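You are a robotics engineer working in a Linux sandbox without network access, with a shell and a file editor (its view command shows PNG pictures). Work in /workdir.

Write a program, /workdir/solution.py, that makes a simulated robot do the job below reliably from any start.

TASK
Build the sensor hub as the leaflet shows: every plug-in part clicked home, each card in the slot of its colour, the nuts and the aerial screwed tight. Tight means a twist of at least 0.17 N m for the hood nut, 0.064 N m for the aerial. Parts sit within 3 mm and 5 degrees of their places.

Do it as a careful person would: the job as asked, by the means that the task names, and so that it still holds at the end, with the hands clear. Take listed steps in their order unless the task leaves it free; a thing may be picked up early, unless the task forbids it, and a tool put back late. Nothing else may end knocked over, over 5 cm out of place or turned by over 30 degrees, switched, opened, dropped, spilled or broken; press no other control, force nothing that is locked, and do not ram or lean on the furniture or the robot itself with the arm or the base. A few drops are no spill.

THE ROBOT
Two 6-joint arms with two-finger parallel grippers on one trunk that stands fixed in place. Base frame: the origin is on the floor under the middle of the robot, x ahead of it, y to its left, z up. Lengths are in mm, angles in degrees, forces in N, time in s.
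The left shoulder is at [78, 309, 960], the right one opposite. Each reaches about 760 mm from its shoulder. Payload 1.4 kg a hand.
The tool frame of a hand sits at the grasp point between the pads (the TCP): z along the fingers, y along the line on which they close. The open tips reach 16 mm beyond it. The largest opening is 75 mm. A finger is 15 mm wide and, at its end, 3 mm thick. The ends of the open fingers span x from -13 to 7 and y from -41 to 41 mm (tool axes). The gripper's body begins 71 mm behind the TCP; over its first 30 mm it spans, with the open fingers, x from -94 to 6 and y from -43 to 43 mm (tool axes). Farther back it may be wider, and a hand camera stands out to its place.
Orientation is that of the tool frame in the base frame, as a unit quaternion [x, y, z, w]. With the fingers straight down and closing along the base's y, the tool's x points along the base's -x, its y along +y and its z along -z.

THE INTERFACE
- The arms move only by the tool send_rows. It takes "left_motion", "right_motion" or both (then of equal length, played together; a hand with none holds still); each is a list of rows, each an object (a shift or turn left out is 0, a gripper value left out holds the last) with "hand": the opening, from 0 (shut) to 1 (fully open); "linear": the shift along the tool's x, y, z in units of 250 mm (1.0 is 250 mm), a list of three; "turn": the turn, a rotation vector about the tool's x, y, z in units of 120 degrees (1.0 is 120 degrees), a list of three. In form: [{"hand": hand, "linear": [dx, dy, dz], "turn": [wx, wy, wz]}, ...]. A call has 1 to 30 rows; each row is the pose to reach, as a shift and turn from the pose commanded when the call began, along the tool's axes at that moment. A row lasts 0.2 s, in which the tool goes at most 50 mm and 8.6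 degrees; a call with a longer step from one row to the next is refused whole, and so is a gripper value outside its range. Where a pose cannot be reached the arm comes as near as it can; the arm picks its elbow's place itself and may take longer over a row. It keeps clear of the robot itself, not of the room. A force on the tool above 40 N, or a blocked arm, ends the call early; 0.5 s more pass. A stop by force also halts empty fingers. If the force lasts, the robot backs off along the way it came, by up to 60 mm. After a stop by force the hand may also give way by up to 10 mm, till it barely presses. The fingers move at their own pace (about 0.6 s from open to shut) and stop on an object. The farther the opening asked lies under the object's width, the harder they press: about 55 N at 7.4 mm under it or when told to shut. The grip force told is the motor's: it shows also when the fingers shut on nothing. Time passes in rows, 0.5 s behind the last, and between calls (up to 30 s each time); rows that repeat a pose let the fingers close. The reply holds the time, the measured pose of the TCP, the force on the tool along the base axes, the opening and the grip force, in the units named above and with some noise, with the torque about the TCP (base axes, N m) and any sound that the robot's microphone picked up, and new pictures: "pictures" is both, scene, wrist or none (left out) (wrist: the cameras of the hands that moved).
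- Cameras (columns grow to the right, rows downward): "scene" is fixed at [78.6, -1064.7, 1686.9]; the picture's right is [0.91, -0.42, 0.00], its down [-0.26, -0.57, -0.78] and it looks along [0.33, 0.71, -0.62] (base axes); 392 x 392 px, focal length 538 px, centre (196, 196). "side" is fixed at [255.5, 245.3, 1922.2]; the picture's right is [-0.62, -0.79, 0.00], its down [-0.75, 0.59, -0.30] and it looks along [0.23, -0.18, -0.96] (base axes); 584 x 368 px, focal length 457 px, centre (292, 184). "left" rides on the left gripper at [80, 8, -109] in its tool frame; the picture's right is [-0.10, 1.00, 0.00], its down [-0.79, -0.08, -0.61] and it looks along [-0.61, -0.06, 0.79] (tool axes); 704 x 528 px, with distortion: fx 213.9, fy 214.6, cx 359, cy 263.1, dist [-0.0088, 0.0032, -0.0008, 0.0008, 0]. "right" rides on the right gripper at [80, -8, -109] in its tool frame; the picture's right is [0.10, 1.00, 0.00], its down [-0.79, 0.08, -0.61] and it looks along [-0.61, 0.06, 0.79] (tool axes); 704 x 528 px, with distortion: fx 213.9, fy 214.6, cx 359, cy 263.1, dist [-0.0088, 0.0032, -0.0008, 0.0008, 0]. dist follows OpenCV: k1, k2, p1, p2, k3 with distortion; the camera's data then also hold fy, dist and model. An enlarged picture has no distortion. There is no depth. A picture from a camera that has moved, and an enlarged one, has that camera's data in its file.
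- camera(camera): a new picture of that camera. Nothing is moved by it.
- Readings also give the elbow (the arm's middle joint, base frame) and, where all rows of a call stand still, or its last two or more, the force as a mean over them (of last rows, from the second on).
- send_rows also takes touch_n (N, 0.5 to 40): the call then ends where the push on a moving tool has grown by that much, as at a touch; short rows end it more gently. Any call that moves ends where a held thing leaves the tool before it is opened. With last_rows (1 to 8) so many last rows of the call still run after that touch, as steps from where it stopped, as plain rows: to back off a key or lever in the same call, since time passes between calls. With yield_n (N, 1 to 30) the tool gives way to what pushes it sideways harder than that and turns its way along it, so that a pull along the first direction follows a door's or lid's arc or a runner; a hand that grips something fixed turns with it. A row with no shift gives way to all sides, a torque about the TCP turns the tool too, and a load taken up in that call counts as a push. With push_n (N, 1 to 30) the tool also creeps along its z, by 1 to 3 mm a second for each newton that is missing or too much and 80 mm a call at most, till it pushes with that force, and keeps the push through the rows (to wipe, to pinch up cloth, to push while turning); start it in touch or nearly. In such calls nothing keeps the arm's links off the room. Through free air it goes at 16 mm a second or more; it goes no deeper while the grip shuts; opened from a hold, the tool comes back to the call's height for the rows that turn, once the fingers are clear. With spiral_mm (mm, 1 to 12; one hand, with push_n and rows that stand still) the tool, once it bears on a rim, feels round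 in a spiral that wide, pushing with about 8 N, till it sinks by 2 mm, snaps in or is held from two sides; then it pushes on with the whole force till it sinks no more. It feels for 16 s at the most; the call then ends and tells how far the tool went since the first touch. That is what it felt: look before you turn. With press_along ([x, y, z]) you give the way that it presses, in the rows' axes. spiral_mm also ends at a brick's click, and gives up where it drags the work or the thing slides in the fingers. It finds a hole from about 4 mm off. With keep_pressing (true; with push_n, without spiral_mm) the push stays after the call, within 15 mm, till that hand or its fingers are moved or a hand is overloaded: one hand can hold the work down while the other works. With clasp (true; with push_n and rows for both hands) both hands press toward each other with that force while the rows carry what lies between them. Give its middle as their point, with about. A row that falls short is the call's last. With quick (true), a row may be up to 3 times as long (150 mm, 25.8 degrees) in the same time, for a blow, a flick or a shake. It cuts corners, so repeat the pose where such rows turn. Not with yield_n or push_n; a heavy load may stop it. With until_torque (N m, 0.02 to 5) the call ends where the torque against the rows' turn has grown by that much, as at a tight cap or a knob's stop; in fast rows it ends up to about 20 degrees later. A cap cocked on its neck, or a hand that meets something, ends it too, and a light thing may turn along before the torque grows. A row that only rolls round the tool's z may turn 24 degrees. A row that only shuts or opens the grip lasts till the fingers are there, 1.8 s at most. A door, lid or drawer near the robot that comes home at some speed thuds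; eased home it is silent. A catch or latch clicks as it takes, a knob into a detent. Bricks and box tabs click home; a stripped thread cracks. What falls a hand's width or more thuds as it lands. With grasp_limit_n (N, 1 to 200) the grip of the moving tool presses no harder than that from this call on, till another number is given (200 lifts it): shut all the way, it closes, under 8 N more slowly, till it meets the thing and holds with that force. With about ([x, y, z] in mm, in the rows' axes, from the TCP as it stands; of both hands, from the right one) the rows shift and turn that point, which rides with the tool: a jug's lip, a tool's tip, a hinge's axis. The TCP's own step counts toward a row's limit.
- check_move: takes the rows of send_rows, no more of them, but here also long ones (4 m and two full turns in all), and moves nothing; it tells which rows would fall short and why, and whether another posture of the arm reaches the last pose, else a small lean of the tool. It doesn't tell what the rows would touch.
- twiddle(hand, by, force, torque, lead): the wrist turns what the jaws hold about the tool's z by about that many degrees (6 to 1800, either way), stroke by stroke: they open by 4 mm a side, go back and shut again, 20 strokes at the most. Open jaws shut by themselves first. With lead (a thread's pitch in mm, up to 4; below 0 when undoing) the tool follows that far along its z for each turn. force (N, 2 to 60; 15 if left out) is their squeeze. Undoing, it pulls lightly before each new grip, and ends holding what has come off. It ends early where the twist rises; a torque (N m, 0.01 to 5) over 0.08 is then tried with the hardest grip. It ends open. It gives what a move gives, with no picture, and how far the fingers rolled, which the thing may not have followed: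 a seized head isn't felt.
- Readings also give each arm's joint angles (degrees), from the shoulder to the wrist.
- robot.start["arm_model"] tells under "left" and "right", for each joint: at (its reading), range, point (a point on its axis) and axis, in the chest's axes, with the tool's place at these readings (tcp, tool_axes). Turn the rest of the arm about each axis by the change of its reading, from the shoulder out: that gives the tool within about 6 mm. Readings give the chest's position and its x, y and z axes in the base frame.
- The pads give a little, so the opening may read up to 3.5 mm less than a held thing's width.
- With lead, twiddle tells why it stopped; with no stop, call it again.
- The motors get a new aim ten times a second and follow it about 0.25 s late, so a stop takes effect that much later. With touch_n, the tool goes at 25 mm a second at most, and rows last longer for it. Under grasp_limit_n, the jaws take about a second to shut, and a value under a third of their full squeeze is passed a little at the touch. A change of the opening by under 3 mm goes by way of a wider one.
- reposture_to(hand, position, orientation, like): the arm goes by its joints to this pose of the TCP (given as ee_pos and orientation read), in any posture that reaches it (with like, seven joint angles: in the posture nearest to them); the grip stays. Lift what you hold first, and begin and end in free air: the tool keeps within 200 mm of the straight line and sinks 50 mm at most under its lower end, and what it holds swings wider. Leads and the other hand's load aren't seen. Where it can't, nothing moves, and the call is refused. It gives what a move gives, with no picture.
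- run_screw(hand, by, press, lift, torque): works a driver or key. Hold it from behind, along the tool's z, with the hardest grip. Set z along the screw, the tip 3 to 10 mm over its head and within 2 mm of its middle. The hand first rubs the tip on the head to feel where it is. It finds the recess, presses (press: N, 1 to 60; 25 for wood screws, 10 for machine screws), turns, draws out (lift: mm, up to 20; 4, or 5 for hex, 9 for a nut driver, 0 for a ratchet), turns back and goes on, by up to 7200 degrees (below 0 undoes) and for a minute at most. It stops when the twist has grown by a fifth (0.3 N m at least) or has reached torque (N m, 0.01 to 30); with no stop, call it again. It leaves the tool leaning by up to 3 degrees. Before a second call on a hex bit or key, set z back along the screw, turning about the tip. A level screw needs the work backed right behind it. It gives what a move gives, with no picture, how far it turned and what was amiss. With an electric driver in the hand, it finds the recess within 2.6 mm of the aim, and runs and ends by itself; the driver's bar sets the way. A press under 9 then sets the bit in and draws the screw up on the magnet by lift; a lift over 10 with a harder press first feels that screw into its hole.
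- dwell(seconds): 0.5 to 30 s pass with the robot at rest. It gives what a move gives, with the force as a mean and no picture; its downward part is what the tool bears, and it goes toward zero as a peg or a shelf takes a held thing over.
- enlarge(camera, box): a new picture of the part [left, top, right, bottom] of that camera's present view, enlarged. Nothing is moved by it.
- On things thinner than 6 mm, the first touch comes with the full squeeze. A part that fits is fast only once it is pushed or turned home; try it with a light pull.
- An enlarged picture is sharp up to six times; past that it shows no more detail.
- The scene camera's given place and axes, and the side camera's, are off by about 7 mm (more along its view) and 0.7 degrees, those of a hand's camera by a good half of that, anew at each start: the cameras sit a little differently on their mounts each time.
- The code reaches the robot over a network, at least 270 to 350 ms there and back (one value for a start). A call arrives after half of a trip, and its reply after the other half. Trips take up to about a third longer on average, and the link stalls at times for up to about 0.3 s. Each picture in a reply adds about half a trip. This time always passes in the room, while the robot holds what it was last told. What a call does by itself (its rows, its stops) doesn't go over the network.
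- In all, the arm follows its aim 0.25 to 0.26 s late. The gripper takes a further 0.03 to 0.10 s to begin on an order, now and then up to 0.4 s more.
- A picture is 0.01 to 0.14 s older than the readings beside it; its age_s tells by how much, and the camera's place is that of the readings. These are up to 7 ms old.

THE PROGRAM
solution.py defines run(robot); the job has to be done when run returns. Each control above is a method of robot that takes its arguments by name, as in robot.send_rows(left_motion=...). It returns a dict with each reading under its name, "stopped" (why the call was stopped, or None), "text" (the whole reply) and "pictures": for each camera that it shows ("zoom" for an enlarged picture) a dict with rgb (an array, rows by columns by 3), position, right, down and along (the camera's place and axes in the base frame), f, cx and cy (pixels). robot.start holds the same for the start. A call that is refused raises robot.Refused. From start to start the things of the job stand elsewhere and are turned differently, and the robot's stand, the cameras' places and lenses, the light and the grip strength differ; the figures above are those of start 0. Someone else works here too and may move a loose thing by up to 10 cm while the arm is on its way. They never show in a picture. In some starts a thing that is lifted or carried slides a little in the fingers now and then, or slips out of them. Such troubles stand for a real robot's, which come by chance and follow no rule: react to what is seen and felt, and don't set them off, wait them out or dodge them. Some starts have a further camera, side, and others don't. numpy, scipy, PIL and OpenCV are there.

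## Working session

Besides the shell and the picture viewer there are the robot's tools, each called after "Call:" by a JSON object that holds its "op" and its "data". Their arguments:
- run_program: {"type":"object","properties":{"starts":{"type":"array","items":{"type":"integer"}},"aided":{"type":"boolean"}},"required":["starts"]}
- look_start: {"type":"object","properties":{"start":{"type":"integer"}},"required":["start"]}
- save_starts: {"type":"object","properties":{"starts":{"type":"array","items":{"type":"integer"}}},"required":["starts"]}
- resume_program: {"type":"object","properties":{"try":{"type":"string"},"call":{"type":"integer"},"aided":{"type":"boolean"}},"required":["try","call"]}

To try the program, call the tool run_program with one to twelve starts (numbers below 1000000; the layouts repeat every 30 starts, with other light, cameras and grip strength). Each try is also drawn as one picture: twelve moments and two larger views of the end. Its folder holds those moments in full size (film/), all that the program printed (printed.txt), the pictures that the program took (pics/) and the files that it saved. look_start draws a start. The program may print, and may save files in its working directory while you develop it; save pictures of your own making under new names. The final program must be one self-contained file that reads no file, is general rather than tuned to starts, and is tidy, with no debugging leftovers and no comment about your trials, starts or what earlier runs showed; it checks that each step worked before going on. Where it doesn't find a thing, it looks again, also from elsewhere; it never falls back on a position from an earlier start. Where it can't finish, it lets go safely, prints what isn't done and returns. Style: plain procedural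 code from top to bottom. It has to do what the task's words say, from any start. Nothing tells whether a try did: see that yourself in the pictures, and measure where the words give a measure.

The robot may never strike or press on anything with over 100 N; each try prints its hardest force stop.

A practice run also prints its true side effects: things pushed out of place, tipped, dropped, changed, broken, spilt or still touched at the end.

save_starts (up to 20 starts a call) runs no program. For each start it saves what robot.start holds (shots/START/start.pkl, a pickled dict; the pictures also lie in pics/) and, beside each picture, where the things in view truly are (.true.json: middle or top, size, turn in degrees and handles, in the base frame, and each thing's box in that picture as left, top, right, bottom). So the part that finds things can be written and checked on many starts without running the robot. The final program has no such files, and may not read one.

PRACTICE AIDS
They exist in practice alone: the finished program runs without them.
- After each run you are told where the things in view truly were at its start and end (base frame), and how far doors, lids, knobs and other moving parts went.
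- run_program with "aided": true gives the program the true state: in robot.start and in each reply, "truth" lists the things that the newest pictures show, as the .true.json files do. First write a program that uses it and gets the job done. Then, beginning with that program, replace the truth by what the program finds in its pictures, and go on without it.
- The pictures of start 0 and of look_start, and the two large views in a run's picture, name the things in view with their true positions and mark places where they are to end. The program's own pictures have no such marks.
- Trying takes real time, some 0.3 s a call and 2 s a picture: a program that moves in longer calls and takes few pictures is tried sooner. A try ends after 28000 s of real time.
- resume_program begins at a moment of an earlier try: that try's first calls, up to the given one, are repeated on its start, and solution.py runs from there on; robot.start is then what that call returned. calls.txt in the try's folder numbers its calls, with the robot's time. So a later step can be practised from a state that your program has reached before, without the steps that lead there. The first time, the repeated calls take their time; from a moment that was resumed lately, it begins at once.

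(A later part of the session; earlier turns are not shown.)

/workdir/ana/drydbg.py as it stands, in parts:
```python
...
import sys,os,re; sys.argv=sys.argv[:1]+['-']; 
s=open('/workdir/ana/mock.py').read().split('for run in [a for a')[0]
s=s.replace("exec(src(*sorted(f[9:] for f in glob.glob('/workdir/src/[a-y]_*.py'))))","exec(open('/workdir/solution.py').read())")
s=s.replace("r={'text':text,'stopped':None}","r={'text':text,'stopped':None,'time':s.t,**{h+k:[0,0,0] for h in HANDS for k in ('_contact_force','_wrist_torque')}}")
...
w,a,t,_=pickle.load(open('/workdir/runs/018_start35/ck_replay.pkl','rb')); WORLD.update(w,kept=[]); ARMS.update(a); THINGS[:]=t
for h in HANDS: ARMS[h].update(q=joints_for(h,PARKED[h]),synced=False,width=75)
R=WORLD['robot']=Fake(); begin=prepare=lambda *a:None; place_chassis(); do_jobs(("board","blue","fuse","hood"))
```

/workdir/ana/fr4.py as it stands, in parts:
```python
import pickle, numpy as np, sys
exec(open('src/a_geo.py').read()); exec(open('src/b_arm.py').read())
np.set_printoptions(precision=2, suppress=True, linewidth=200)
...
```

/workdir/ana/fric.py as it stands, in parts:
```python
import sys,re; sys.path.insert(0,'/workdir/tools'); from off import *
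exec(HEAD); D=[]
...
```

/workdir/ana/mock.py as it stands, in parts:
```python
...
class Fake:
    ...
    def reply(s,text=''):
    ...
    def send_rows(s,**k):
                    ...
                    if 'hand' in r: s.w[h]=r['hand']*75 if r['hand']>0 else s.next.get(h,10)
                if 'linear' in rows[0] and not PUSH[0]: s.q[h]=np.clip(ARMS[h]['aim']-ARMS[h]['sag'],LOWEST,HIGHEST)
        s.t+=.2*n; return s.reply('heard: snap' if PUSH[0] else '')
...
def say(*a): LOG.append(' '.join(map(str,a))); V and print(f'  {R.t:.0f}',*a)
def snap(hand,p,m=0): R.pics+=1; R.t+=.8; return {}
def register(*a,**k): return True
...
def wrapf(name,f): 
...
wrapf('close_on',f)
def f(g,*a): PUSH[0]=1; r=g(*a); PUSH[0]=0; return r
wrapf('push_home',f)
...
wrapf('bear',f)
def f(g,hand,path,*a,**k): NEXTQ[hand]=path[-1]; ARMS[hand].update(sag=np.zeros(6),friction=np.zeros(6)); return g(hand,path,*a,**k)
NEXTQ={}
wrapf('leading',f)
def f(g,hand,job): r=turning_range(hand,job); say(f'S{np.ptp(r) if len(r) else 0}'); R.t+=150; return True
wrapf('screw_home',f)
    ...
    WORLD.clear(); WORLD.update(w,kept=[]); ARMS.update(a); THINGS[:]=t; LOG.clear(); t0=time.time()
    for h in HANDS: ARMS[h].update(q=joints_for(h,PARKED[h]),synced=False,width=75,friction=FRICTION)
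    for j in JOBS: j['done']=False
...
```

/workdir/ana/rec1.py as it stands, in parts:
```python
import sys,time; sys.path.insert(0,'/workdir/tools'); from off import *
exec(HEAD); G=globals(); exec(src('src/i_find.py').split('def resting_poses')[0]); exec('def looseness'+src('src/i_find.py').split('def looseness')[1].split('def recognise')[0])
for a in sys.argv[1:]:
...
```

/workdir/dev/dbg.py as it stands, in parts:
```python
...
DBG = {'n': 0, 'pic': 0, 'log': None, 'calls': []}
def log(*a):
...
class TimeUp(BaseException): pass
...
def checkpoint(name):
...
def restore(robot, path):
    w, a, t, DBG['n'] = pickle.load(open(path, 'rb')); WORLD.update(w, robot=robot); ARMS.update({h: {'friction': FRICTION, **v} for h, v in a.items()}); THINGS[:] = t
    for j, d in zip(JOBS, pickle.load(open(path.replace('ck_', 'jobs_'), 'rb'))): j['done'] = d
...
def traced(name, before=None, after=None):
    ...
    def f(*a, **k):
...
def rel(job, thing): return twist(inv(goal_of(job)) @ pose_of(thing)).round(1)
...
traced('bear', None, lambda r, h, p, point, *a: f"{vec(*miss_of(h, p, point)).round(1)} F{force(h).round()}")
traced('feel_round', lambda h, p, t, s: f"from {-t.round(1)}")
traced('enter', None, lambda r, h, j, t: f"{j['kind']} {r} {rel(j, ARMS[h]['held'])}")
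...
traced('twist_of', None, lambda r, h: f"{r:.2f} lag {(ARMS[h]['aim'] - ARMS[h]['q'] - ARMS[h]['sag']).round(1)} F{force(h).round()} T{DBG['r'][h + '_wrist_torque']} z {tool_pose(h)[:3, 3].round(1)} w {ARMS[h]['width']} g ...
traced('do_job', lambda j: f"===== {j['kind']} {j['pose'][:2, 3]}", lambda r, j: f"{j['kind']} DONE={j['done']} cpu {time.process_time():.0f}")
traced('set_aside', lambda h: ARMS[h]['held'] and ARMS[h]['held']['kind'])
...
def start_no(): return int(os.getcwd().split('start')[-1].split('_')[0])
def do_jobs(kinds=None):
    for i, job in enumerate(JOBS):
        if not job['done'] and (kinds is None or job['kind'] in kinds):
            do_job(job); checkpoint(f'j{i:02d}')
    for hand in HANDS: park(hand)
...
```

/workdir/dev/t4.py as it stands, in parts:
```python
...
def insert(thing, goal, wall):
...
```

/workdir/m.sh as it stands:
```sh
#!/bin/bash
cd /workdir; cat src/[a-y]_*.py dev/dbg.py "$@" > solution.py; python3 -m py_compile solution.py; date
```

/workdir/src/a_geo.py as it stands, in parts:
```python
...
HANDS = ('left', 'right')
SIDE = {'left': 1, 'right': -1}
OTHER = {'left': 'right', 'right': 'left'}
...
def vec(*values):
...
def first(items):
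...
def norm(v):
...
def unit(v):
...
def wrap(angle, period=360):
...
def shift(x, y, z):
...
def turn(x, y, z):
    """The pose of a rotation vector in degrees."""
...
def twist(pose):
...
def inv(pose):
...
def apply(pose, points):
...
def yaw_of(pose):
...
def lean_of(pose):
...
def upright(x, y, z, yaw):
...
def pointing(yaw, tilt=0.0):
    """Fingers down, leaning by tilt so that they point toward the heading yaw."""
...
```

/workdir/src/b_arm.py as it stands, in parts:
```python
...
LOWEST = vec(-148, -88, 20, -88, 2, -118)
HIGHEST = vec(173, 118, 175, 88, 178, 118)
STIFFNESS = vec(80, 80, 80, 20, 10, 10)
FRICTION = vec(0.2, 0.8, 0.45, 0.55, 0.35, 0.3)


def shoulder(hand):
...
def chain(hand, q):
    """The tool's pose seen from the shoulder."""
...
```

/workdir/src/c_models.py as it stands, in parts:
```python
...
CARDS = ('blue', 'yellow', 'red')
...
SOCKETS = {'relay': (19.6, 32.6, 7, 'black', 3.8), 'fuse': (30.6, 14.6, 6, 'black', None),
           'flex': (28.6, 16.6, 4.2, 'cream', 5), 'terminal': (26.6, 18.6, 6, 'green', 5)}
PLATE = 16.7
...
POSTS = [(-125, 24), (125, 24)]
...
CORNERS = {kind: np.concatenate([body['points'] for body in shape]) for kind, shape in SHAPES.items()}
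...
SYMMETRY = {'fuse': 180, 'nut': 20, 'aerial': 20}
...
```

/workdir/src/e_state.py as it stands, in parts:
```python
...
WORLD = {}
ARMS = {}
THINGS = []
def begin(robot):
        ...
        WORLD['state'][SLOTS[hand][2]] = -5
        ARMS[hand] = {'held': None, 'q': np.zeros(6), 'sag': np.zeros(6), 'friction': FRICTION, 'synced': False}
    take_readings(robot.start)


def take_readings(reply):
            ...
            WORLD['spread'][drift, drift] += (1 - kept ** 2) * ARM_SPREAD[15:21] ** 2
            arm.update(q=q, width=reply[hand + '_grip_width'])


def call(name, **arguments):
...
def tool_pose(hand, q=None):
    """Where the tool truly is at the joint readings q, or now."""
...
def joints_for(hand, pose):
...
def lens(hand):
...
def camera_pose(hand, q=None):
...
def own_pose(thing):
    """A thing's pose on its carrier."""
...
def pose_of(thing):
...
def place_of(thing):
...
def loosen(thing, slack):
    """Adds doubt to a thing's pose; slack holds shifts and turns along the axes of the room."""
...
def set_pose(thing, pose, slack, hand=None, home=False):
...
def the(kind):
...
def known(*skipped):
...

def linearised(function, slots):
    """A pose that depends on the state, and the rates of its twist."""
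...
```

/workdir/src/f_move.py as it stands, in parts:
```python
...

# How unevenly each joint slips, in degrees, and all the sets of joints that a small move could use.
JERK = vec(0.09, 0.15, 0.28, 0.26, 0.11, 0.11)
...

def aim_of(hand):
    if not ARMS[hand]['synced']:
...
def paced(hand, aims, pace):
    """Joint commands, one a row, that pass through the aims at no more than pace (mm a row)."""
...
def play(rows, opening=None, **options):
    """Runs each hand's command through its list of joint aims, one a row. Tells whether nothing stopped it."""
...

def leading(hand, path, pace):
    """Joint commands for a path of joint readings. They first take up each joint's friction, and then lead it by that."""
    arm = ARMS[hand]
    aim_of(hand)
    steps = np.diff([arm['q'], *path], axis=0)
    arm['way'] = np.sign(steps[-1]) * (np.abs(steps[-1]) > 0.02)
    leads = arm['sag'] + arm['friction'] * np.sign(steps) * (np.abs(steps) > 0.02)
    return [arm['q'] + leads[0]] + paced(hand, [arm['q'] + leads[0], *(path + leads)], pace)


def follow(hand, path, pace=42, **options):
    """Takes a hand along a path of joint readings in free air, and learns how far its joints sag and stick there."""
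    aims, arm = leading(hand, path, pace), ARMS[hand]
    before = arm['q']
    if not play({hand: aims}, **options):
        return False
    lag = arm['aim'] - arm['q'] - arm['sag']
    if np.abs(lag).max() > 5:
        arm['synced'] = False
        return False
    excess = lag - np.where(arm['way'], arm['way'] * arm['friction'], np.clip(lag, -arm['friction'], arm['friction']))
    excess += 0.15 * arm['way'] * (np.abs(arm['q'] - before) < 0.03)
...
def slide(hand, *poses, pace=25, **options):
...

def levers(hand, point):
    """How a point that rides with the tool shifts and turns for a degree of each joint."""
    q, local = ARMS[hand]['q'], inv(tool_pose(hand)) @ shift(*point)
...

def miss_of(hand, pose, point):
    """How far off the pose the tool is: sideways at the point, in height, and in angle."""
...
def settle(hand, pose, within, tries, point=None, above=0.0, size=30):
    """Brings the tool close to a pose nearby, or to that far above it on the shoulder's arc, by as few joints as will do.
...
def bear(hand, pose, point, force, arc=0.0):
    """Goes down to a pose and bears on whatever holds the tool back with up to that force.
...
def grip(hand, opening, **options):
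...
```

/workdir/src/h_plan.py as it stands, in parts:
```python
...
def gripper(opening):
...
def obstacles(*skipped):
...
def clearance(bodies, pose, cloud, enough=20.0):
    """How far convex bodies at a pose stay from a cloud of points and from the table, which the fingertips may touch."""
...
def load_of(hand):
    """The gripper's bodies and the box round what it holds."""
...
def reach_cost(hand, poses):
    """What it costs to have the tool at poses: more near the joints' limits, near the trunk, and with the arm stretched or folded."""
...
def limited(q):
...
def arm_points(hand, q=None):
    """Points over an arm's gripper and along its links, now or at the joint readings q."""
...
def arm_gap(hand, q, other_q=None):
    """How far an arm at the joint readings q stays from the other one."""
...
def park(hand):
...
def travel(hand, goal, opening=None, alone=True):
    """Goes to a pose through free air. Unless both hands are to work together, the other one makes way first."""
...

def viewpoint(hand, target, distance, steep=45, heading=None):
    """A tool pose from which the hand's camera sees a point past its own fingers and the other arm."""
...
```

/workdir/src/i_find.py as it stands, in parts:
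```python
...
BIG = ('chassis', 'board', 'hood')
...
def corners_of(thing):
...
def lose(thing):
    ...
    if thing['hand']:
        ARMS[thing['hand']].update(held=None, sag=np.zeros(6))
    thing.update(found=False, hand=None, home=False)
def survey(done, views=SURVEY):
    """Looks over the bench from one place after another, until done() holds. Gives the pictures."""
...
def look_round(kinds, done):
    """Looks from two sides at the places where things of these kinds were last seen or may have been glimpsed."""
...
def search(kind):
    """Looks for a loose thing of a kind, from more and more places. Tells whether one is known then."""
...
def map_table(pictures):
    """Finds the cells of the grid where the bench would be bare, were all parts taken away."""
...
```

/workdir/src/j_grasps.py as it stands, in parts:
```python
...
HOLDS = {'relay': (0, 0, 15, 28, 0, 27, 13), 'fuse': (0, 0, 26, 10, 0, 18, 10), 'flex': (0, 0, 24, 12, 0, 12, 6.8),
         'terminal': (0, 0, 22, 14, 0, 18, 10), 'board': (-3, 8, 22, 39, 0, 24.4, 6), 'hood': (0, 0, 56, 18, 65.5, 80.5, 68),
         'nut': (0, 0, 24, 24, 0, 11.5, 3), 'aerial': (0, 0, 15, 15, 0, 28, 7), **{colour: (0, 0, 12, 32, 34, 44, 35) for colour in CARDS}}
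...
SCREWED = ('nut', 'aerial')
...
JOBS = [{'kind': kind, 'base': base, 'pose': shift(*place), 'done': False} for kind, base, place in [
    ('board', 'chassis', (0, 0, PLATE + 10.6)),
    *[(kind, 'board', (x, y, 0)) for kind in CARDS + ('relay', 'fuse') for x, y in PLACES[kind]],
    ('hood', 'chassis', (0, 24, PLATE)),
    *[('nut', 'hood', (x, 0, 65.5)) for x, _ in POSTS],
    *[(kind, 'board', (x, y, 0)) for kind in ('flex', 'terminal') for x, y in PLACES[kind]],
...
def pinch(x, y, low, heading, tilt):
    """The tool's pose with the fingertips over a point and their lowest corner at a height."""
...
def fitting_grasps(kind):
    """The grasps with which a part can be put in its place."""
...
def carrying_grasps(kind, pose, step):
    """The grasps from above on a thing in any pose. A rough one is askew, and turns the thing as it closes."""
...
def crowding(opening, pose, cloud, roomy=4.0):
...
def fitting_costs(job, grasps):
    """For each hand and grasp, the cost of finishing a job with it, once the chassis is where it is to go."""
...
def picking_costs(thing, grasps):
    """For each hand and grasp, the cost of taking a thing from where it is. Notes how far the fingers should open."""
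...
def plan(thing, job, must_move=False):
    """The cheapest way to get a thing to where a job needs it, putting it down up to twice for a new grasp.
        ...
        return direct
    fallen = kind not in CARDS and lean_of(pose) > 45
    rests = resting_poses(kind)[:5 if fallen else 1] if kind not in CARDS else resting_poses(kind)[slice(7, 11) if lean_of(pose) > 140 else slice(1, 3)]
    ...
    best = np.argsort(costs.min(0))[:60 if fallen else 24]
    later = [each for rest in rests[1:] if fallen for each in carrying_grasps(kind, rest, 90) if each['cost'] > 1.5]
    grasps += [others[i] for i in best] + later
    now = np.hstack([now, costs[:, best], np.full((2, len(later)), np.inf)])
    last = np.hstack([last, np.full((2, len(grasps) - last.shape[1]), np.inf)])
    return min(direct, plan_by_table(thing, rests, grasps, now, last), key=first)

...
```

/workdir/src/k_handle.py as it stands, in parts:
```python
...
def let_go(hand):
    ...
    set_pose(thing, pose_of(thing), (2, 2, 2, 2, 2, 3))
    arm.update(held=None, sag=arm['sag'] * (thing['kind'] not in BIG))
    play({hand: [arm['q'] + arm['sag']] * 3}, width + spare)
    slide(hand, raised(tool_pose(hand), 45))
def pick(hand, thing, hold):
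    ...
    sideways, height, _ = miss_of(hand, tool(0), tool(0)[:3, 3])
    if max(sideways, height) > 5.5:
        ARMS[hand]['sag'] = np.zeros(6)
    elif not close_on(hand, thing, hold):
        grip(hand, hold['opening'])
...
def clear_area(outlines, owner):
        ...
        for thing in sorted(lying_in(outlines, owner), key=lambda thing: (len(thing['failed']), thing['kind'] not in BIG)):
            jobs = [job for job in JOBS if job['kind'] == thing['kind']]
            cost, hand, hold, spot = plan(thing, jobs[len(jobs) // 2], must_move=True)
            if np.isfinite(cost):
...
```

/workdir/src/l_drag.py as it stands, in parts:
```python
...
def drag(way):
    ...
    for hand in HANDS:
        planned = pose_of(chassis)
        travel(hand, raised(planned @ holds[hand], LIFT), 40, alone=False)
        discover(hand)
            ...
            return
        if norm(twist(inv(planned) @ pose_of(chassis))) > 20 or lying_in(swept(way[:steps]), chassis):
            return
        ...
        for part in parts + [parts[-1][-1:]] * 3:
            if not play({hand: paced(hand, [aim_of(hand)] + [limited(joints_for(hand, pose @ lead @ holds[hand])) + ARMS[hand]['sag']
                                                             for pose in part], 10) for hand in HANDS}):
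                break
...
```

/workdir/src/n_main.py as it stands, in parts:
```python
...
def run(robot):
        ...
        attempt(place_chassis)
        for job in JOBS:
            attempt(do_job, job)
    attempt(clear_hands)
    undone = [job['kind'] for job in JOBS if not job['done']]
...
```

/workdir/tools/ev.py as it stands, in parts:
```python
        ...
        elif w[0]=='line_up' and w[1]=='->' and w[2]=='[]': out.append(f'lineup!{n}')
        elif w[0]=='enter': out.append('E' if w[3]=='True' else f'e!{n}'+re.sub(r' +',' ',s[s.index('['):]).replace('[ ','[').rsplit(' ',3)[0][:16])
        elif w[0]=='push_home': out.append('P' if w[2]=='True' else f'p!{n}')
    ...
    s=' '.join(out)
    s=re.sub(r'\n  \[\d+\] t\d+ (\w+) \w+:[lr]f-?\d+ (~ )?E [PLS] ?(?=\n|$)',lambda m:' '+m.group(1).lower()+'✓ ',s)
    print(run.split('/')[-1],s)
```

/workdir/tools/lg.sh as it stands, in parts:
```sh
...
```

```bash
cd /workdir; export OMP_NUM_THREADS=1 OPENBLAS_NUM_THREADS=1; cat > ana/far.py <<'E'
import sys,time; sys.path.insert(0,'/workdir/tools'); from off import *
exec(src(*sorted(f[9:] for f in glob.glob('/workdir/src/[a-y]_*.py'))))
for run in sys.argv[1:]:
    run=run.replace('_','_start'); w,a,t,_=pickle.load(open(f'/workdir/runs/{run}/ck_placed.pkl','rb'))
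    WORLD.clear(); WORLD.update(w,kept=[]); ARMS.update(a); THINGS[:]=t
    way=chassis_way(); print(run,len(way),way[-1][:2,3],yaw_of(way[-1]),[t['kind'] for t in lying_in(swept(way),the('chassis'))], pose_of(the('chassis'))[:3,3])
    h,s=post_holds(way); print(s)
    cloud=obstacles(the('chassis')); P=pose_of(the('chassis'))
    for k in (0,len(way)//2,-1): print([round(max(clearance(gripper(40),way[k]@pinch(*post,PLATE+35,hd,40),cloud,40) for hd in range(0,360,15))) for post in POSTS])
E
python3 ana/far.py 023_78 023_79; W=150 tools/lg.sh 023_78 105 125 | head -30
```

```text
023_start78 14 [412.   0.] -90.00000000000001 ['nut'] [575.65  88.34 736.41]
14
[40, 40]
[40, 40]
[40, 40]
023_start79 14 [460. -40.] -90.00000000000001 ['nut'] [649.16 -76.71 736.22]
14
[40, 40]
[40, 40]
[40, 40]
[107] t218 drag -> [576 88.8 736.2] y-89.9 l0.2
[107] t218 drag [576 88.8 736.2] y-89.9 l0.2 to [420 0 740] y-90.0 l0.0
[111] t235 drag -> [575.9 88.6 736.3] y-89.9 l0.2
[111] t235 drag [575.9 88.6 736.3] y-89.9 l0.2 to [420 0 740] y-90.0 l0.0
[115] t253 drag -> [575.8 88.5 736.3] y-89.9 l0.2
[115] t253 drag [575.8 88.5 736.3] y-89.9 l0.2 to [420 0 740] y-90.0 l0.0
[119] t270 drag -> [575.8 88.4 736.4] y-89.9 l0.2
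[119] t270 drag [575.8 88.4 736.4] y-89.9 l0.2 to [412 0 740] y-90.0 l0.0
[123] t287 drag -> [575.7 88.4 736.4] y-89.9 l0.2
[123] t287 drag [575.7 88.4 736.4] y-89.9 l0.2 to [412 0 740] y-90.0 l0.0
```

```bash
cd /workdir; export OMP_NUM_THREADS=1 OPENBLAS_NUM_THREADS=1; cat >> ana/far.py <<'E'
    WORLD['goal']=way[-1]; WORLD['kept']=swept(way)
    for t in lying_in(swept(way),the('chassis')):
        print(t['kind'],place_of(t).round(),lean_of(pose_of(t)),len(t['failed']),'on chassis',apply(inv(P),place_of(t)).round())
        jobs=[j for j in JOBS if j['kind']==t['kind']]; g=fitting_grasps(t['kind'])
        print(' fit',[fitting_costs(j,g).min(1) for j in jobs],'pick',picking_costs(t,g).min(1),picking_costs(t,carrying_grasps(t['kind'],pose_of(t),15)).min(1), plan(t,jobs[1],True)[0])
    print([(t['kind'],*place_of(t).round()[:2].astype(int).tolist()) for t in known()])
E
python3 ana/far.py 023_78 023_79; ls runs/023_start78 | grep -v '^p[0-9]' | tr '\n' ' '; ls runs/023_start78/film | head -3
```

```text
023_start78 14 [412.   0.] -90.00000000000001 ['nut'] [575.65  88.34 736.41]
14
[40, 40]
[40, 40]
[40, 40]
nut [386. 154. 746.] 0.03626926820371744 0 on chassis [ -66. -189.    9.]
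 fit [array([-0., inf]), array([inf, -0.])] pick [ 0. inf] [0.  0.6] inf
[('chassis', 576, 88), ('board', 735, 433), ('hood', 633, -257), ('blue', 383, 360), ('yellow', 471, 556), ('red', 392, 480), ('relay', 442, 268), ('relay', 495, 317), ('relay', 388, 286), ('fuse', 687, 57), ('fuse', 691, 128), ('flex', 382, -203), ('flex', 490, 383), ('flex', 378, -277), ('terminal', 695, -13), ('terminal', 537, -198), ('terminal', 410, -390), ('nut', 687, -74), ('nut', 386, 154), ('aerial', 468, -239)]
023_start79 14 [460. -40.] -90.00000000000001 ['nut'] [649.16 -76.71 736.22]
14
[40, 40]
[40, 40]
[40, 40]
nut [471.  85. 746.] 0.014585214748984653 0 on chassis [-191. -146.    9.]
 fit [array([-0., inf]), array([inf, -0.])] pick [ 0. inf] [0.   0.61] inf
[('chassis', 649, -77), ('board', 682, 362), ('hood', 766, -457), ('blue', 431, 333), ('yellow', 502, 440), ('red', 445, 233), ('relay', 568, 190), ('relay', 439, -260), ('relay', 428, 411), ('fuse', 726, -290), ('fuse', 471, -310), ('flex', 632, -287), ('flex', 492, 176), ('flex', 535, -326), ('flex', 475, -548), ('terminal', 511, -256), ('terminal', 520, -390), ('terminal', 475, -475), ('nut', 471, 85), ('aerial', 436, -394)]
calls.pkl calls.txt ck_end.pkl ck_j00.pkl ck_j04.pkl ck_j05.pkl ck_j06.pkl ck_j07.pkl ck_j08.pkl ck_j12.pkl ck_j13.pkl ck_placed.pkl ck_survey.pkl film film.png jobs_end.pkl jobs_j00.pkl jobs_j04.pkl jobs_j05.pkl jobs_j06.pkl jobs_j07.pkl jobs_j08.pkl jobs_j12.pkl jobs_j13.pkl jobs_placed.pkl jobs_survey.pkl log.txt pics printed.txt solution.py 00_0s.png
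01_36s.png
02_64s.png
```

```bash
cd /workdir; export OMP_NUM_THREADS=1 OPENBLAS_NUM_THREADS=1; grep -m3 -n 'reach' runs/023_start77/log.txt | cut -c1-330; cat > /tmp/g.py <<'E'
import sys,time; sys.path.insert(0,'/workdir/tools'); from off import *
exec(src(*sorted(f[9:] for f in glob.glob('/workdir/src/[a-y]_*.py'))))
for run in sorted(glob.glob('/workdir/runs/023_start*')):
    w,a,t,_=pickle.load(open(f'{run}/ck_placed.pkl','rb')); WORLD.update(w); ARMS.update(a); THINGS[:]=t
    C=pickle.load(open(run+'/calls.pkl','rb')); out=[]
    for n,(name,kw,r,A) in enumerate(C):
        if name!='send_rows' or A['left']['aim'] is None or A['right']['aim'] is None: continue
        for h in HANDS: ARMS[h].update(q=A[h]['q'],width=r[h+'_grip_width'],held=None)
        g=arm_gap('left',A['left']['aim'],A['right']['aim']); g2=arm_gap('left',A['left']['q'],A['right']['q'])
        if g<45 or (run[-2:]=='77' and 302<n<310): out.append(f'{n+1}:{g:.0f}/{g2:.0f}')
    print(run[-3:],' '.join(out[:40]))
    if run[-2:]=='77': print(C[306][3], C[306][2]['left_ee_pos'],C[306][2]['right_ee_pos'],C[306][2]['left_elbow'],C[306][2]['right_elbow'])
E
python3 /tmp/g.py | cut -c1-700
```

```text
322:[307]    > send_rows None right hand out of reach, approached as far as the arm can: row 1 (row 1: the arm would meet the other arm; short by 4.0 mm and 1.0 degrees)
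325:[309]    > send_rows None right hand out of reach, approached as far as the arm can: row 7 (row 7: the arm would meet the other arm; short by 8.0 mm and 2.0 degrees)
327:[311]    > send_rows None right hand out of reach, approached as far as the arm can: row 1 (row 1: the arm would meet the other arm; short by 6.0 mm and 1.0 degrees)
120 
125 
126 
127 
t70 
t71 158:29/36 160:20/26 162:17/21 163:18/20 164:19/20 165:20/20 198:24/27 200:1/6 201:4/7 202:7/11 203:16/20 247:39/44 249:22/26 251:13/19 252:13/18 253:13/18
t72 
t73 280:36/36 282:26/29 284:21/22 285:23/21 286:23/22 287:23/22 288:23/24 304:45/49 352:39/43 354:22/20 356:6/14 357:7/15 358:16/24 362:45/44 366:44/47 371:43/46 376:44/48 379:45/48 381:45/48 382:43/47 386:44/46 392:45/48 393:45/47
t76 
t77 128:39/42 131:35/38 132:40/40 133:40/41 134:41/35 135:40/33 136:40/33 137:33/33 138:33/32 139:32/32 235:42/45 237:32/32 239:13/20 240:19/20 241:19/21 242:22/25 284:44/50 286:30/32 288:14/18 289:20/20 290:20/21 291:24/25 295:41/45 298:42/45 299:43/46 302:45/46 304:45/46 305:45/47 306:44/46 307:43/46 309:45/42 311:37/43 315:39/43 319:42/38 320:37/38 326:42/44 329:43/42 330:42/42 334:43/44 335:45/43
{'left': {'q': array([  6.52,  10.  , 110.31,  41.71,  51.69, -67.9 ]), 'aim': array([  6.59,  10.57, 110.63,  40.98,  50.97, -68.27])}, 'right': {'q': array([ 46.84,  58.5 ,  45.1 ,  56.6 , 104.09,  45.2 ]), 'aim': array([ 47.3 ,  57.76,  53.3 ,  48.95, 104.82,  45.55])}} [412.3, 188.1, 924.5] [443.9, 94.6, 859.6] [124.7, 292.0, 1218.4] [227.1, -121.4, 1096.4]
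t78 177:34/33 180:44/42 187:44/46 188:44/46 189:44/46 190:45/47 204:45/47 205:37/41
t79 276:35/38 278:19/20 280:18/22 281:19/23 282:26/24 317:28/39 319:14/18 321:15/17 322:17/20 323:17/20 324:25/26 331:42/45 332:44/46 335:43/45 338:44/46 352:35/37 354:14/15 356:11/13 357:14/16 358:17/21 365:44/48 368:43/46 369:45/47 370:44/46 376:44/46
```

```bash
cd /workdir; export OMP_NUM_THREADS=1 OPENBLAS_NUM_THREADS=1; cp -r src /tmp/src023; python3 - <<'E'
exec(open('tools/ed.py').read())
# ---- servo model
sub('src/b_arm.py',"FRICTION = vec(0.2, 0.8, 0.45, 0.55, 0.35, 0.3)\n","")
sub('src/e_state.py',"'sag': np.zeros(6), 'friction': FRICTION, 'synced': False}","'stuck': np.zeros(6), 'synced': False}")
cut('src/f_move.py',"# How unevenly each joint slips","def aim_of",'''# In degrees of command: each joint's friction, and how unevenly it slips.
FRICTION = vec(0.25, 0.23, 0.46, 0.55, 0.42, 0.42)
JERK = vec(0.09, 0.15, 0.28, 0.26, 0.11, 0.11)
JOINT_SETS = np.array(list(itertools.product((0, 1), repeat=6))[1:])
SHOULDER = np.eye(6)[1]
WEIGHTS = {'board': 1.6, 'hood': 2.6}


def levers(hand, point, q=None):
    """How a point that rides with the tool shifts and turns for a degree of each joint."""
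    q = ARMS[hand]['q'] if q is None else q
    local = inv(tool_pose(hand, q)) @ shift(*point)
    return np.array([twist(shift(*-point) @ tool_pose(hand, q + 0.01 * e) @ local) for e in np.eye(6)]) * 100


def yielding(hand, point, q=None):
    """How far the command has to lead the joints for each newton and newton metre that the tool exerts at a point."""
    return np.degrees(levers(hand, point, q) * np.repeat((0.18 / np.pi, 1), 3) / STIFFNESS[:, None])


def stretch(hand, q):
    """How far out from the shoulder the wrist is, in metres. The shoulder's friction and sag grow with that."""
    return norm(apply(chain(hand, q), vec(-44, 0, -186))[:2]) / 1000


def resting(hand, q=None):
    """The command under which an arm stays at the joint readings q, or where it is, with its load."""
    q, thing = ARMS[hand]['q'] if q is None else q, ARMS[hand]['held']
    aim = q + SHOULDER * (0.13 - 0.55 * stretch(hand, q))
    if thing is not None and thing['kind'] in WEIGHTS:
        aim += WEIGHTS[thing['kind']] * yielding(hand, (tool_pose(hand, q) @ own_pose(thing))[:3, 3], q)[:, 2]
    return aim


def sync(hand):
    """Gives the arm an absolute command, so that the command that later rows start from is known."""
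    arm = ARMS[hand]
    arm['aim'] = np.clip(resting(hand), LOWEST + 1, HIGHEST - 1)
    pose, arm['synced'] = shoulder(hand) @ chain(hand, arm['aim']), True
    try:
        call('reposture_to', hand=hand, position=pose[:3, 3].tolist(), like=np.insert(arm['aim'], 2, 0).tolist(),
             orientation=Rotation.from_matrix(pose[:3, :3]).as_quat().tolist())
    except WORLD['robot'].Refused:
        arm['aim'] = arm['q']


''')
cut('src/f_move.py',"def leading","def line",'''def leading(hand, path, pace):
    """Joint commands for a path of joint readings. They first take up each joint's friction, and then lead it by that."""
    arm = ARMS[hand]
    aim_of(hand)
    steps = np.diff([arm['q'], *path], axis=0)
    ways = np.sign(steps) * (np.abs(steps) > 0.02)
    friction = FRICTION + SHOULDER * 1.55 * stretch(hand, path[-1])
    leads = resting(hand, path[-1]) - path[-1] + ways * (friction + np.maximum(0, ways * arm['stuck']))
    arm['stuck'] = np.clip(arm['stuck'] + 0.15 * ways[-1], -0.5, 0.5)
    return [arm['q'] + leads[0]] + paced(hand, [arm['q'] + leads[0], *(path + leads)], pace)


def follow(hand, path, pace=42, **options):
    """Takes a hand along a path of joint readings through free air. Tells whether it got there."""
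    arm = ARMS[hand]
    play({hand: leading(hand, path, pace)}, **options)
    arm['synced'] &= np.abs(arm['aim'] - resting(hand)).max() < 5
    return arm['synced']


''')
cut('src/f_move.py',"def levers(hand, point):\n","def miss_of","")
sub('src/e_state.py',"            arm.update(q=q, width=reply[hand + '_grip_width'])","            arm.update(q=q, width=reply[hand + '_grip_width'], stuck=arm['stuck'] * (np.abs(q - arm['q']) < 0.05))")
sub('src/i_find.py',"ARMS[thing['hand']].update(held=None, sag=np.zeros(6))","ARMS[thing['hand']]['held'] = None")
sub('src/k_handle.py',"""    arm.update(held=None, sag=arm['sag'] * (thing['kind'] not in BIG))
    play({hand: [arm['q'] + arm['sag']] * 3}, width + spare)""","""    arm['held'] = None
    play({hand: [resting(hand)] * 3}, width + spare)""")
sub('src/k_handle.py',"""    if max(sideways, height) > 5.5:
        ARMS[hand]['sag'] = np.zeros(6)
    elif not close_on(hand, thing, hold):""","""    if max(sideways, height) < 5.5 and not close_on(hand, thing, hold):""")
sub('src/l_drag.py',"[limited(joints_for(hand, pose @ lead @ holds[hand])) + ARMS[hand]['sag']\n                                                             for pose in part]","[limited(joints_for(hand, pose @ lead @ holds[hand])) for pose in part]")
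# ---- clearing
sub('src/j_grasps.py',"""    fallen = kind not in CARDS""","""    fallen = kind not in CARDS""")
sub('src/j_grasps.py',"""    later = [each for rest in rests[1:] if fallen for each in carrying_grasps(kind, rest, 90) if each['cost'] > 1.5]
""","""    later = [each for rest in rests[kind not in SCREWED:] if fallen or kind in SCREWED
             for each in carrying_grasps(kind, rest, 90) if each['cost'] > 1]
""")
sub('src/j_grasps.py',"    return min(direct, plan_by_table(thing, rests, grasps, now, last), key=first)","    return min(direct, plan_by_table(thing, rests, grasps, now, np.minimum(last, 25) if must_move else last), key=first)")
sub('src/k_handle.py',"""            jobs = [job for job in JOBS if job['kind'] == thing['kind']]
            cost, hand, hold, spot = plan(thing, jobs[len(jobs) // 2], must_move=True)""","""            jobs = [job for job in JOBS if job['kind'] == thing['kind']]
            cost, hand, hold, spot = plan(thing, min(jobs, key=lambda job: abs(place_of(thing)[1] / 5 + job['pose'][0, 3])), must_move=True)""")
sub('src/l_drag.py',"""        planned = pose_of(chassis)
""","""        planned, blocking = pose_of(chassis), len(lying_in(swept(way[:steps]), chassis))
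""")
sub('src/l_drag.py',"> 20 or lying_in(swept(way[:steps]), chassis):","> 20 or len(lying_in(swept(way[:steps]), chassis)) > blocking:")
# ---- viewpoint
cut('src/h_plan.py',"def viewpoint",None,'''def viewpoint(hand, target, distance, steep=45, heading=None, working=None):
    """A tool pose from which the hand's camera sees a point past its own fingers, the other arm and the things.

    If the other arm is to work at the point, with the joint readings working, the view runs across its camera's."""
    outward = np.degrees(np.arctan2(*(target - shoulder(hand)[:3, 3])[1::-1]))
    options, other_view = [], unit(target - camera_pose(OTHER[hand], working)[:3, 3]) * (working is not None)
    for yaw, tilt, far in itertools.product(outward + np.arange(-90, 91, 15), range(-20, 51, 10), distance * vec(1, 1.25, 1.6, 2.2)):
        pose = shift(*target) @ pointing(yaw, tilt) @ inv(shift(*lens(hand)[:3, 3] + far * vec(-0.31, 0, 0.95)))
        if (reach := reach_cost(hand, pose)) < np.inf:
            options.append((far / distance * 2 + abs(tilt + 18 - steep) / 30 + abs(wrap(yaw - (outward if heading is None else heading))) / 60
                            + reach / 4 + 5 * (other_view @ pose[:3, :3] @ vec(-0.31, 0, 0.95)) ** 4, pose))
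    cloud, other = obstacles(), cKDTree(arm_points(OTHER[hand], working))
    tall = cKDTree(cloud[cloud[:, 2] > target[2] + 20])
    for _, pose in sorted(options, key=first):
        sight = np.linspace((pose @ lens(hand))[:3, 3], target, 60)
        if (other.query(sight[:-int(3600 / distance)])[0].min() > 15 and tall.query(sight)[0].min() > 8
                and clearance(load_of(hand), pose, cloud, 25) > 20
                and all(arm_gap(hand, joints_for(hand, pose), q) > 70 for q in (None, working))):
            return pose
    return None
''')
E
cat > src/m_build.py <<'E'


# ---------------------------------------------------------------- building the hub

# How high over its place a part first meets what guides it there, and below which height it is past that.
RIMS = {'board': (6.5, 2.5), 'hood': (14, 3), 'nut': (12, 8.8), 'aerial': (6.5, 4),
        **{kind: (SOCKETS[kind][2], SOCKETS[kind][2] + 0.3) for kind in SOCKETS}, **{colour: (20, 13) for colour in CARDS}}
# For what is screwed on: the grip under which the fingers slip when it is tight, and the twist to reach.
TIGHT = {'nut': (36, 0.26), 'aerial': (30, 0.13)}
TUCK = {'offset': 3.5, 'angle': 7, 'side': 3, 'down': 3}


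def goal_of(job):
    return pose_of(the(job['base'])) @ job['pose']


def see_hub(picture, job):
    """Corrects the poses of the hub's large parts by a picture. Tells whether the one that a job builds on was seen."""
    seen = {kind: register(picture, the(kind)) for kind in BIG[::-1] if kind == 'chassis' or the(kind)['home']}
    return seen[job['base']]


def look_at_job(hands, job, thing):
    """Looks at a job's place and its part with each of the hands. Tells whether both were seen."""
    base = part = False
    for hand in hands:
        big = job['kind'] in BIG
        picture = snap(hand, corners_of(the('chassis')) if big else np.array([goal_of(job)[:3, 3], place_of(thing)]), 10 if big else 60)
        if not (seen := see_hub(picture, job)) and hand == hands[-1] and not base:
            loosen(the('chassis'), (15, 15, 0, 0, 0, 5))
            seen = see_hub(picture, job)
        base |= seen
        part |= see_held(picture, thing)
    return base and part


def height_over(job, thing):
    return apply(inv(goal_of(job)), pose_of(thing)[:3, 3])[2]


def turning_range(hand, job):
    """The longest run of headings, clockwise, through which the hand can turn the held part on its thread."""
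    thing, angles = ARMS[hand]['held'], np.arange(360, -360, -5)
    tools = np.array([goal_of(job) @ upright(0, 0, 2, angle) @ inv(own_pose(thing)) for angle in angles])
    runs = np.split(angles, np.flatnonzero(np.maximum(reach_cost(hand, tools), reach_cost(hand, raised(tools, 15))) > 2.5))
    return max((run[1:] for run in runs), key=len)


def way_round(hand, job):
    """Which way round the held part is to go on: a nut at the start of a stroke, a fuse as suits the hand."""
    if job['kind'] in SCREWED:
        return turn(0, 0, next(iter(turning_range(hand, job)), 0))
    turns, cloud = [turn(0, 0, angle) for angle in range(0, 360, SYMMETRY.get(job['kind'], 360))], obstacles()
    tools = [goal_of(job) @ way @ inv(own_pose(ARMS[hand]['held'])) for way in turns]
    return turns[np.argmin([reach_cost(hand, pose) + min(9, crowding(ARMS[hand]['width'] + 4, pose, cloud, 2.5)) for pose in tools])]


def line_up(hand, job, tool):
    """Brings the held part to a little over its place, by sight. Gives the hands that watch, or none if it was not seen."""
    kind, hands = job['kind'], [hand]
    heights = (100, 55, 22) if kind == 'hood' else (90, 45, 16) if kind == 'board' else RIMS[kind][0] + vec(35, 9)
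    loosen(the('chassis'), (0.3, 0.3, 0, 0, 0, 0.1))
    travel(hand, tool(heights[0]))
    if holding(hand):
        target = apply(goal_of(job), vec(60 * SIDE[hand], 0, 25) if kind in BIG else vec(0, 0, RIMS[kind][0] + 5))
        view = viewpoint(OTHER[hand], target, 260 if kind in BIG else 210, 55, working=joints_for(hand, tool(0)))
        if view is not None:
            travel(OTHER[hand], view, 75, alone=False)
            hands.append(OTHER[hand])
    for height in heights[1:]:
        if not (holding(hand) and look_at_job(hands, job, ARMS[hand]['held'])):
            return []
        settle(hand, tool(height), 2, 2, goal_of(job)[:3, 3])
    return hands


def leaning(kind, corner, offset):
    """A plug's pose over its socket when it leans toward a corner of it, drawn back from that by an offset."""
    low = shift(*corner * HOLDS[kind][2:4] / 2, 0)
    return shift(*-offset * corner, 0) @ low @ turn(-TUCK['angle'] * corner[1], TUCK['angle'] * corner[0], 0) @ inv(low)


def roomy_corners(hand, job, tool):
    """The corners of a socket toward which the held plug can lean, the best first."""
    cloud, kind, corners = obstacles(), job['kind'], np.array(list(itertools.product((-1.0, 1.0), repeat=2)))
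    costs = np.zeros(4)
    for (i, corner), offset in itertools.product(enumerate(corners), (0, TUCK['offset'])):
        pose = tool(RIMS[kind][0] - 1, leaning(kind, corner, offset))
        costs[i] += min(20, reach_cost(hand, pose)) + (5 - clearance(gripper(ARMS[hand]['width']), pose, cloud, 5)) ** 2 / 8
    return [corners[i] for i in np.argsort(costs) if costs[i] < costs.min() + 1.5]


def tuck_in(hand, job, tool, corner):
    """Sets a leaning plug down with its low corner in the socket, pushes that into the socket's corner, and rights it."""
    kind, rim = job['kind'], RIMS[job['kind']][0]
    point, way = apply(goal_of(job), vec(0, 0, rim)), goal_of(job)[:3, :2] @ corner
    settle(hand, tool(rim, leaning(kind, corner, TUCK['offset'])), 1.2, 3, point, 3.5)
    bear(hand, tool(rim - 2, leaning(kind, corner, TUCK['offset'])), point, TUCK['down'] - 1, 4)
    cornered, righted = joints_for(hand, tool(rim - 1.5, leaning(kind, corner, 0))), joints_for(hand, tool(rim - 1.5))
    path = [*np.linspace(ARMS[hand]['q'], cornered, 8)[1:], *np.linspace(cornered, righted, 11), *[righted] * 6]
    sideways, down = np.interp(range(25), (0, 7, 19, 23), (0.8, TUCK['side'], TUCK['side'], 0)), np.interp(range(25), (12, 21), (TUCK['down'], 7))
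    play({hand: leading(hand, path, 1000) + (np.outer(sideways, way) - np.outer(down, (0, 0, 1))) @ yielding(hand, point)[:, :3].T})


def lower_in(hand, job, tool):
    """Lowers the held part straight into what guides it to its place."""
    kind, point, rim = job['kind'], goal_of(job)[:3, 3], RIMS[job['kind']][0]
    settle(hand, tool(rim), 0.6, 5, point + (0, 0, rim), *((5, 115) if kind in BIG else (3, 30)))
    bear(hand, tool(rim - 10 if kind in SCREWED else 0), point, 3, 7)


def has_entered(hands, job, thing):
    """Looks whether the held part is past the rim of what guides it; a large one has to be down in its place."""
    kind = job['kind']
    loosen(thing, (1, 1, 2, 1, 1, 1) if kind in BIG else (0.4, 0.4, 0.6, 0.5, 0.5, 0.5))
    if not look_at_job(hands, job, thing):
        return False
    points = CORNERS[kind] * (1, 1, 0) * (kind in BIG)
    off = apply(inv(goal_of(job)) @ pose_of(thing), points) - points
    return off[:, 2].max() < RIMS[kind][1] and np.linalg.norm(off[:, :2], axis=1).max() < (1.6 if kind in SOCKETS else 2.5)


def clicked(since):
    return WORLD['heard'][since:][-1:] == ['snap']


def push_home(hand, job, tool, since):
    """Bears down on a plug-in part, harder each time, till it has clicked. One that sits askew gets a new grip."""
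    thing, give = ARMS[hand]['held'], -yielding(hand, goal_of(job)[:3, 3])[:, 2]
    for force in (18, 24, 29):
        if force > 18 and height_over(job, thing) < 2 and not clicked(since):
            play({hand: [resting(hand)] * 3}, ARMS[hand]['width'] + 6)
            grip(hand, 0)
            loosen(thing, (0.5, 0.5, 1, 3, 3, 1))
        if not clicked(since):
            rest = resting(hand, joints_for(hand, tool(0)))
            play({hand: [rest + give * part for part in [*np.linspace(6, force, 7), force, *np.linspace(force, 3, 5)]]})
    return clicked(since)


def twist_of(hand):
    """The torque that the wrist's roll joint exerts beyond its friction."""
    return np.radians(abs(ARMS[hand]['aim'] - ARMS[hand]['q'])[5] - FRICTION[5]) * STIFFNESS[5]


def screw_home(hand, job):
    """Turns a nut or the aerial down its thread stroke by stroke, till two slow tries have met the twist that it needs."""
    thing, (squeeze, wanted), point = ARMS[hand]['held'], TIGHT[job['kind']], goal_of(job)[:3, 3]
    angles, hold, width = turning_range(hand, job), inv(own_pose(thing)), ARMS[hand]['width']
    if len(angles) < 4:
        return False

    def stroke(height, sweep):
        return [joints_for(hand, goal_of(job) @ upright(0, 0, height, angles[0] - angle) @ hold) for angle in np.linspace(0, sweep, int(sweep / 20) + 2)]

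    def pressing(path, pace):
        aims = leading(hand, path, pace)
        return {hand: aims[:1] + list(aims[1:] - 1.5 * yielding(hand, point)[:, 2])}
    park(OTHER[hand])
    height, sweep, stiff, tight = height_over(job, thing), np.ptp(angles), False, 0
    for _ in range(int(3600 / sweep) + 6):
        grip(hand, 0, grasp_limit_n=squeeze)
        if abs(ARMS[hand]['width'] - width) > 4:
            break
        if stiff:
            tight = (tight + 1) * (play(pressing(stroke(height, 10)[1:], 12)) and twist_of(hand) > wanted)
        if tight == 2:
            break
        if not tight:
            stiff = not play(pressing(stroke(height, sweep)[1:], 130), quick=True, until_torque=wanted) or twist_of(hand) > wanted
        grip(hand, width + 26)
        height, turned = 1.5, (angles[0] - yaw_of(inv(goal_of(job)) @ pose_of(thing)) + 30) % 360 - 30
        follow(hand, stroke(9, max(turned, 0))[::-1], 130, quick=True)
        settle(hand, tool_pose(hand, stroke(height, 0)[0]), 1.5, 3)
    grip(hand, width + 10, grasp_limit_n=200)
    return tight == 2


def fit_in(hand, job):
    """Puts the held part in its place, and lets go of it once it is home."""
    thing, kind, way = ARMS[hand]['held'], job['kind'], way_round(hand, job)

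    def tool(height, lean=np.eye(4)):
        return goal_of(job) @ shift(0, 0, height) @ lean @ way @ inv(own_pose(thing))
    hands = line_up(hand, job, tool)
    for number in range(8):
        since = len(WORLD['heard'])
        if not (hands and holding(hand) and look_at_job(hands, job, thing)):
            return
        if kind in SOCKETS:
            corners = roomy_corners(hand, job, tool)
            tuck_in(hand, job, tool, corners[number % len(corners)])
        else:
            lower_in(hand, job, tool)
        if clicked(since) or has_entered(hands, job, thing):
            job['done'] = kind in BIG or (screw_home(hand, job) if kind in SCREWED else push_home(hand, job, tool, since))
        if job['done']:
            let_go(hand)
            turned = yaw_of(inv(goal_of(job)) @ pose_of(thing))
            slack = (0.5, 0.5, 0.3, 0.1, 0.1, 0.2) if kind in BIG else (0.3, 0.3, 0.5, 1, 1, 1)
            return set_pose(thing, goal_of(job) @ turn(0, 0, turned - wrap(turned, SYMMETRY.get(kind, 360))), slack, home=True)
        if ARMS[hand]['width'] > ARMS[hand]['gripped'] + 5:
            let_go(hand)
            return lose(thing)
        slide(hand, raised(tool_pose(hand), max(4, RIMS[kind][0] + 9 - height_over(job, thing))), pace=12)


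def do_job(job):
    for _ in range(4):
        hand = None if job['done'] else fetch(job)
        if hand is None:
            break
        fit_in(hand, job)
        set_aside(hand)


def prepare():
    pictures = survey(lambda: False)
    look_round([thing['kind'] for thing in THINGS if not thing['found']], lambda: len(known()) == len(THINGS))
    if search('chassis'):
        map_table(pictures)
E
python3 - <<'E'
exec(open('/workdir/tools/ed.py').read())
sub('src/n_main.py',"""        for job in JOBS:
            attempt(do_job, job)""","""        for job in JOBS:
            if job['base'] == 'chassis' or the(job['base'])['home']:
                attempt(do_job, job)""")
cut('dev/dbg.py',"traced('feel_round'","traced('do_job'","""traced('tuck_in', lambda h, j, t, c: f"{c} from {rel(j, ARMS[h]['held'])}", lambda r, h, j, *a: f"{rel(j, ARMS[h]['held'])} F{force(h).round()}")
traced('lower_in', None, lambda r, h, j, *a: f"{rel(j, ARMS[h]['held'])}")
traced('has_entered', None, lambda r, hs, j, t: f"{j['kind']} {r} {rel(j, t)}")
traced('push_home', None, lambda r, h, j, *a: f"{r} {rel(j, ARMS[h]['held'])}")
traced('screw_home', lambda h, j: f"range {turning_range(h, j)[[0, -1]]}", lambda r, h, j: f"{r}")
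traced('twist_of', None, lambda r, h: f"{r:.2f} lag {(ARMS[h]['aim'] - resting(h)).round(1)} F{force(h).round()} T{DBG['r'][h + '_wrist_torque']} z {tool_pose(h)[:3, 3].round(1)} w {ARMS[h]['width']} g {DBG['r'][h + '_grasp_force']}")
""")
sub('dev/dbg.py',"{'friction': FRICTION, **v}","{'stuck': np.zeros(6), **v}")
sub('dev/dbg.py',"if not job['done'] and (kinds is None or job['kind'] in kinds):\n            do_job(job);","if not job['done'] and (kinds is None or job['kind'] in kinds) and (job['base'] == 'chassis' or the(job['base'])['home']):\n            attempt(do_job, job);")
sub('tools/ev.py',"elif w[0]=='enter':","elif w[0] in('enter','has_entered'):")
sub('tools/ev.py',"(~ )?E [PLS] ?(?=","(E|E [PLS]|P) ?(?=")
sub('ana/mock.py',"np.clip(ARMS[h]['aim']-ARMS[h]['sag'],LOWEST,HIGHEST)","np.clip(NEXTQ.pop(h,ARMS[h]['aim']),LOWEST,HIGHEST)")
sub('ana/mock.py',"NEXTQ[hand]=path[-1]; ARMS[hand].update(sag=np.zeros(6),friction=np.zeros(6)); return","NEXTQ[hand]=path[-1]; return")
sub('ana/mock.py',"friction=FRICTION)","stuck=np.zeros(6))")
sub('ana/mock.py',"def f(g,hand,job): r=turning_range","""def f(g,hand,job,tool):
    c=g(hand,job,tool); k=job['kind']; gap=min(clearance(gripper(ARMS[hand]['width']),tool(RIMS[k][0]-1,leaning(k,c[0],o)),obstacles(),5) for o in (0,3.5)); gap<2.5 and say(f'gap{gap:.1f}'); return c
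wrapf('roomy_corners',f)
def f(g,hand,job): r=turning_range""")
sub('ana/drydbg.py',"synced=False,width=75)","synced=False,width=75,stuck=np.zeros(6))")
E
grep -n "sag'\|'friction'\|'way'" src/*.py; time python3 ana/mock.py 023_78 023_79 | cut -c1-1500
```

```text
023_start78 cpu 108 time 1662 calls 469 pics 214 relay:lf0/15 > flex:rf10/12 > flex:lf0/24 > flex:rf0/24 > nut:lf0/24 > DRAG[575.  89.]-90>[412.   0.]-90(0.0) board:lr51/44 > board:lf20/22 blue:lg9/56 H28/32 yellow:lf6/32 red:lg15/56 H20/12 relay:lf28/28 relay:lf20/15 relay:lf20/28 fuse:lf51/10 > fuse:lf20/10 fuse:lr44/25 > fuse:lf10/10 hood:rf28/56 !noview nut:lf0/24 S240 nut:rr44/24 > nut:rf0/24 S235 flex:lf0/12 flex:rf10/12 flex:rf0/12 flex:rf20/12 terminal:rf28/22 terminal:rf0/14 > terminal:rf0/14 terminal:rr51/19 > terminal:rf0/14 aerial:rf0/15 S240
023_start79 cpu 143 time 1797 calls 518 pics 234 relay:rf10/15 > fuse:rf0/26 > flex:lf0/12 > flex:rf0/12 > terminal:rf10/22 > nut:rr20/24 > nut:lf0/24 > DRAG[651. -73.]-79>[460. -40.]-90(5.2) board:lf43/22 > flex:rf0/12 > nut:rr0/24 > board:rf44/22 > board:rf20/39 blue:lg0/56 H28/12 yellow:lg1/56 H20/12 red:lg10/56 H20/12 relay:rf0/28 relay:lf36/28 relay:lf36/28 fuse:rf0/10 fuse:rr51/22 > fuse:rf0/10 hood:rr67/52 > hood:rf28/56 nut:lf0/24 S100 nut:rf0/24 S235 flex:rf28/24 flex:rf10/12 flex:lf20/12 flex:rf28/12 > flex:rf0/12 terminal:rf0/14 terminal:rf0/14 terminal:rf0/14 aerial:rf0/15 S235
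real	4m12.188s
user	4m4.779s
sys	0m0.681s
```

```bash
cd /workdir; export OMP_NUM_THREADS=1 OPENBLAS_NUM_THREADS=1; cat > dev/t10.py <<'E'
_tuck_in, _push_home = tuck_in, push_home
RNG = np.random.default_rng(1)
def tuck_in(hand, job, tool, corner):
    thing = ARMS[hand]['held']
    if job['kind'] == 'relay' and not job.get('tried'):
        job['tried'] = True; saved = dict(TUCK); corners = roomy_corners(hand, job, tool)
        for i, par in enumerate([saved, dict(saved, angle=4.5), dict(saved, side=2, down=2.5)]):
            TUCK.update(par); e = RNG.normal(size=2) * 1.0; since = len(WORLD['heard'])
            _tuck_in(hand, job, lambda h, lean=np.eye(4): shift(*e, 0) @ tool(h, lean), corners[(i + 1) % len(corners)])
            log('TRIAL', list(par.values()), 'err', e.round(1), 'rel', rel(job, thing)); TUCK.update(saved)
            if clicked(since): return
            slide(hand, raised(tool_pose(hand), max(4, 16 - height_over(job, thing))), pace=12)
    _tuck_in(hand, job, tool, corner)
def push_home(hand, job, tool, since):
    thing, give = ARMS[hand]['held'], -yielding(hand, goal_of(job)[:3, 3])[:, 2]; rest = resting(hand, joints_for(hand, tool(0)))
    if job is next(j for j in JOBS if j['kind'] == job['kind']):
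        for f in (10, 13, 16):
            if not clicked(since):
                play({hand: [rest + give * part for part in (f - 3, f - 1.5, f)]}); log('STAGE', f, rel(job, thing), force(hand).round())
    return _push_home(hand, job, tool, since)
def main(robot):
    n = start_no(); DBG['cap'] = 1300
    begin(robot); log(os.getcwd()); prepare(); checkpoint('survey')
    place_chassis(); checkpoint('placed')
    do_jobs(('hood', 'nut', 'aerial') if n >= 150 else ('board', 'hood') + tuple(SOCKETS))
E
./m.sh dev/t10.py; sed -i 's/^def f(g,\*a): PUSH/def f(g,*a): PUSH/' ana/mock.py; timeout 500 python3 ana/drydbg.py 2>&1 | tail -5; tail -12 /tmp/x_start35/log.txt | cut -c1-200
```

```text
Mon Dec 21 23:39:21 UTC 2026
t 429 cpu 54 not:
[152] t406 line_up right hood goal [436.   -0.  756.7] yaw -90.0 lean 0.0
[153] t409   viewpoint -> False
[154] t412   settle -> [0. 0. 0.] F[0 0 0]
[155] t415   settle -> [0. 0. 0.] F[0 0 0]
[155] t415   line_up -> ['right'] [ 0. -0. 22. -0.  0. -0.] q[ 40.  43.  70.  47. 103.  39.]
[156] t417   settle -> [2.2 5.2 0.2] F[0 0 0]
[157] t420   bear -> [0. 0. 0.] F[0 0 0]
[157] t420   lower_in -> [ 0. -0.  0. -0. -0.  0.]
[157] t420   has_entered -> hood True [ 0. -0.  0. -0. -0.  0.]
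[159] t424 set_aside None
[159] t424   do_job -> hood DONE=True cpu 54
[159] CHECKPOINT j09 159
```

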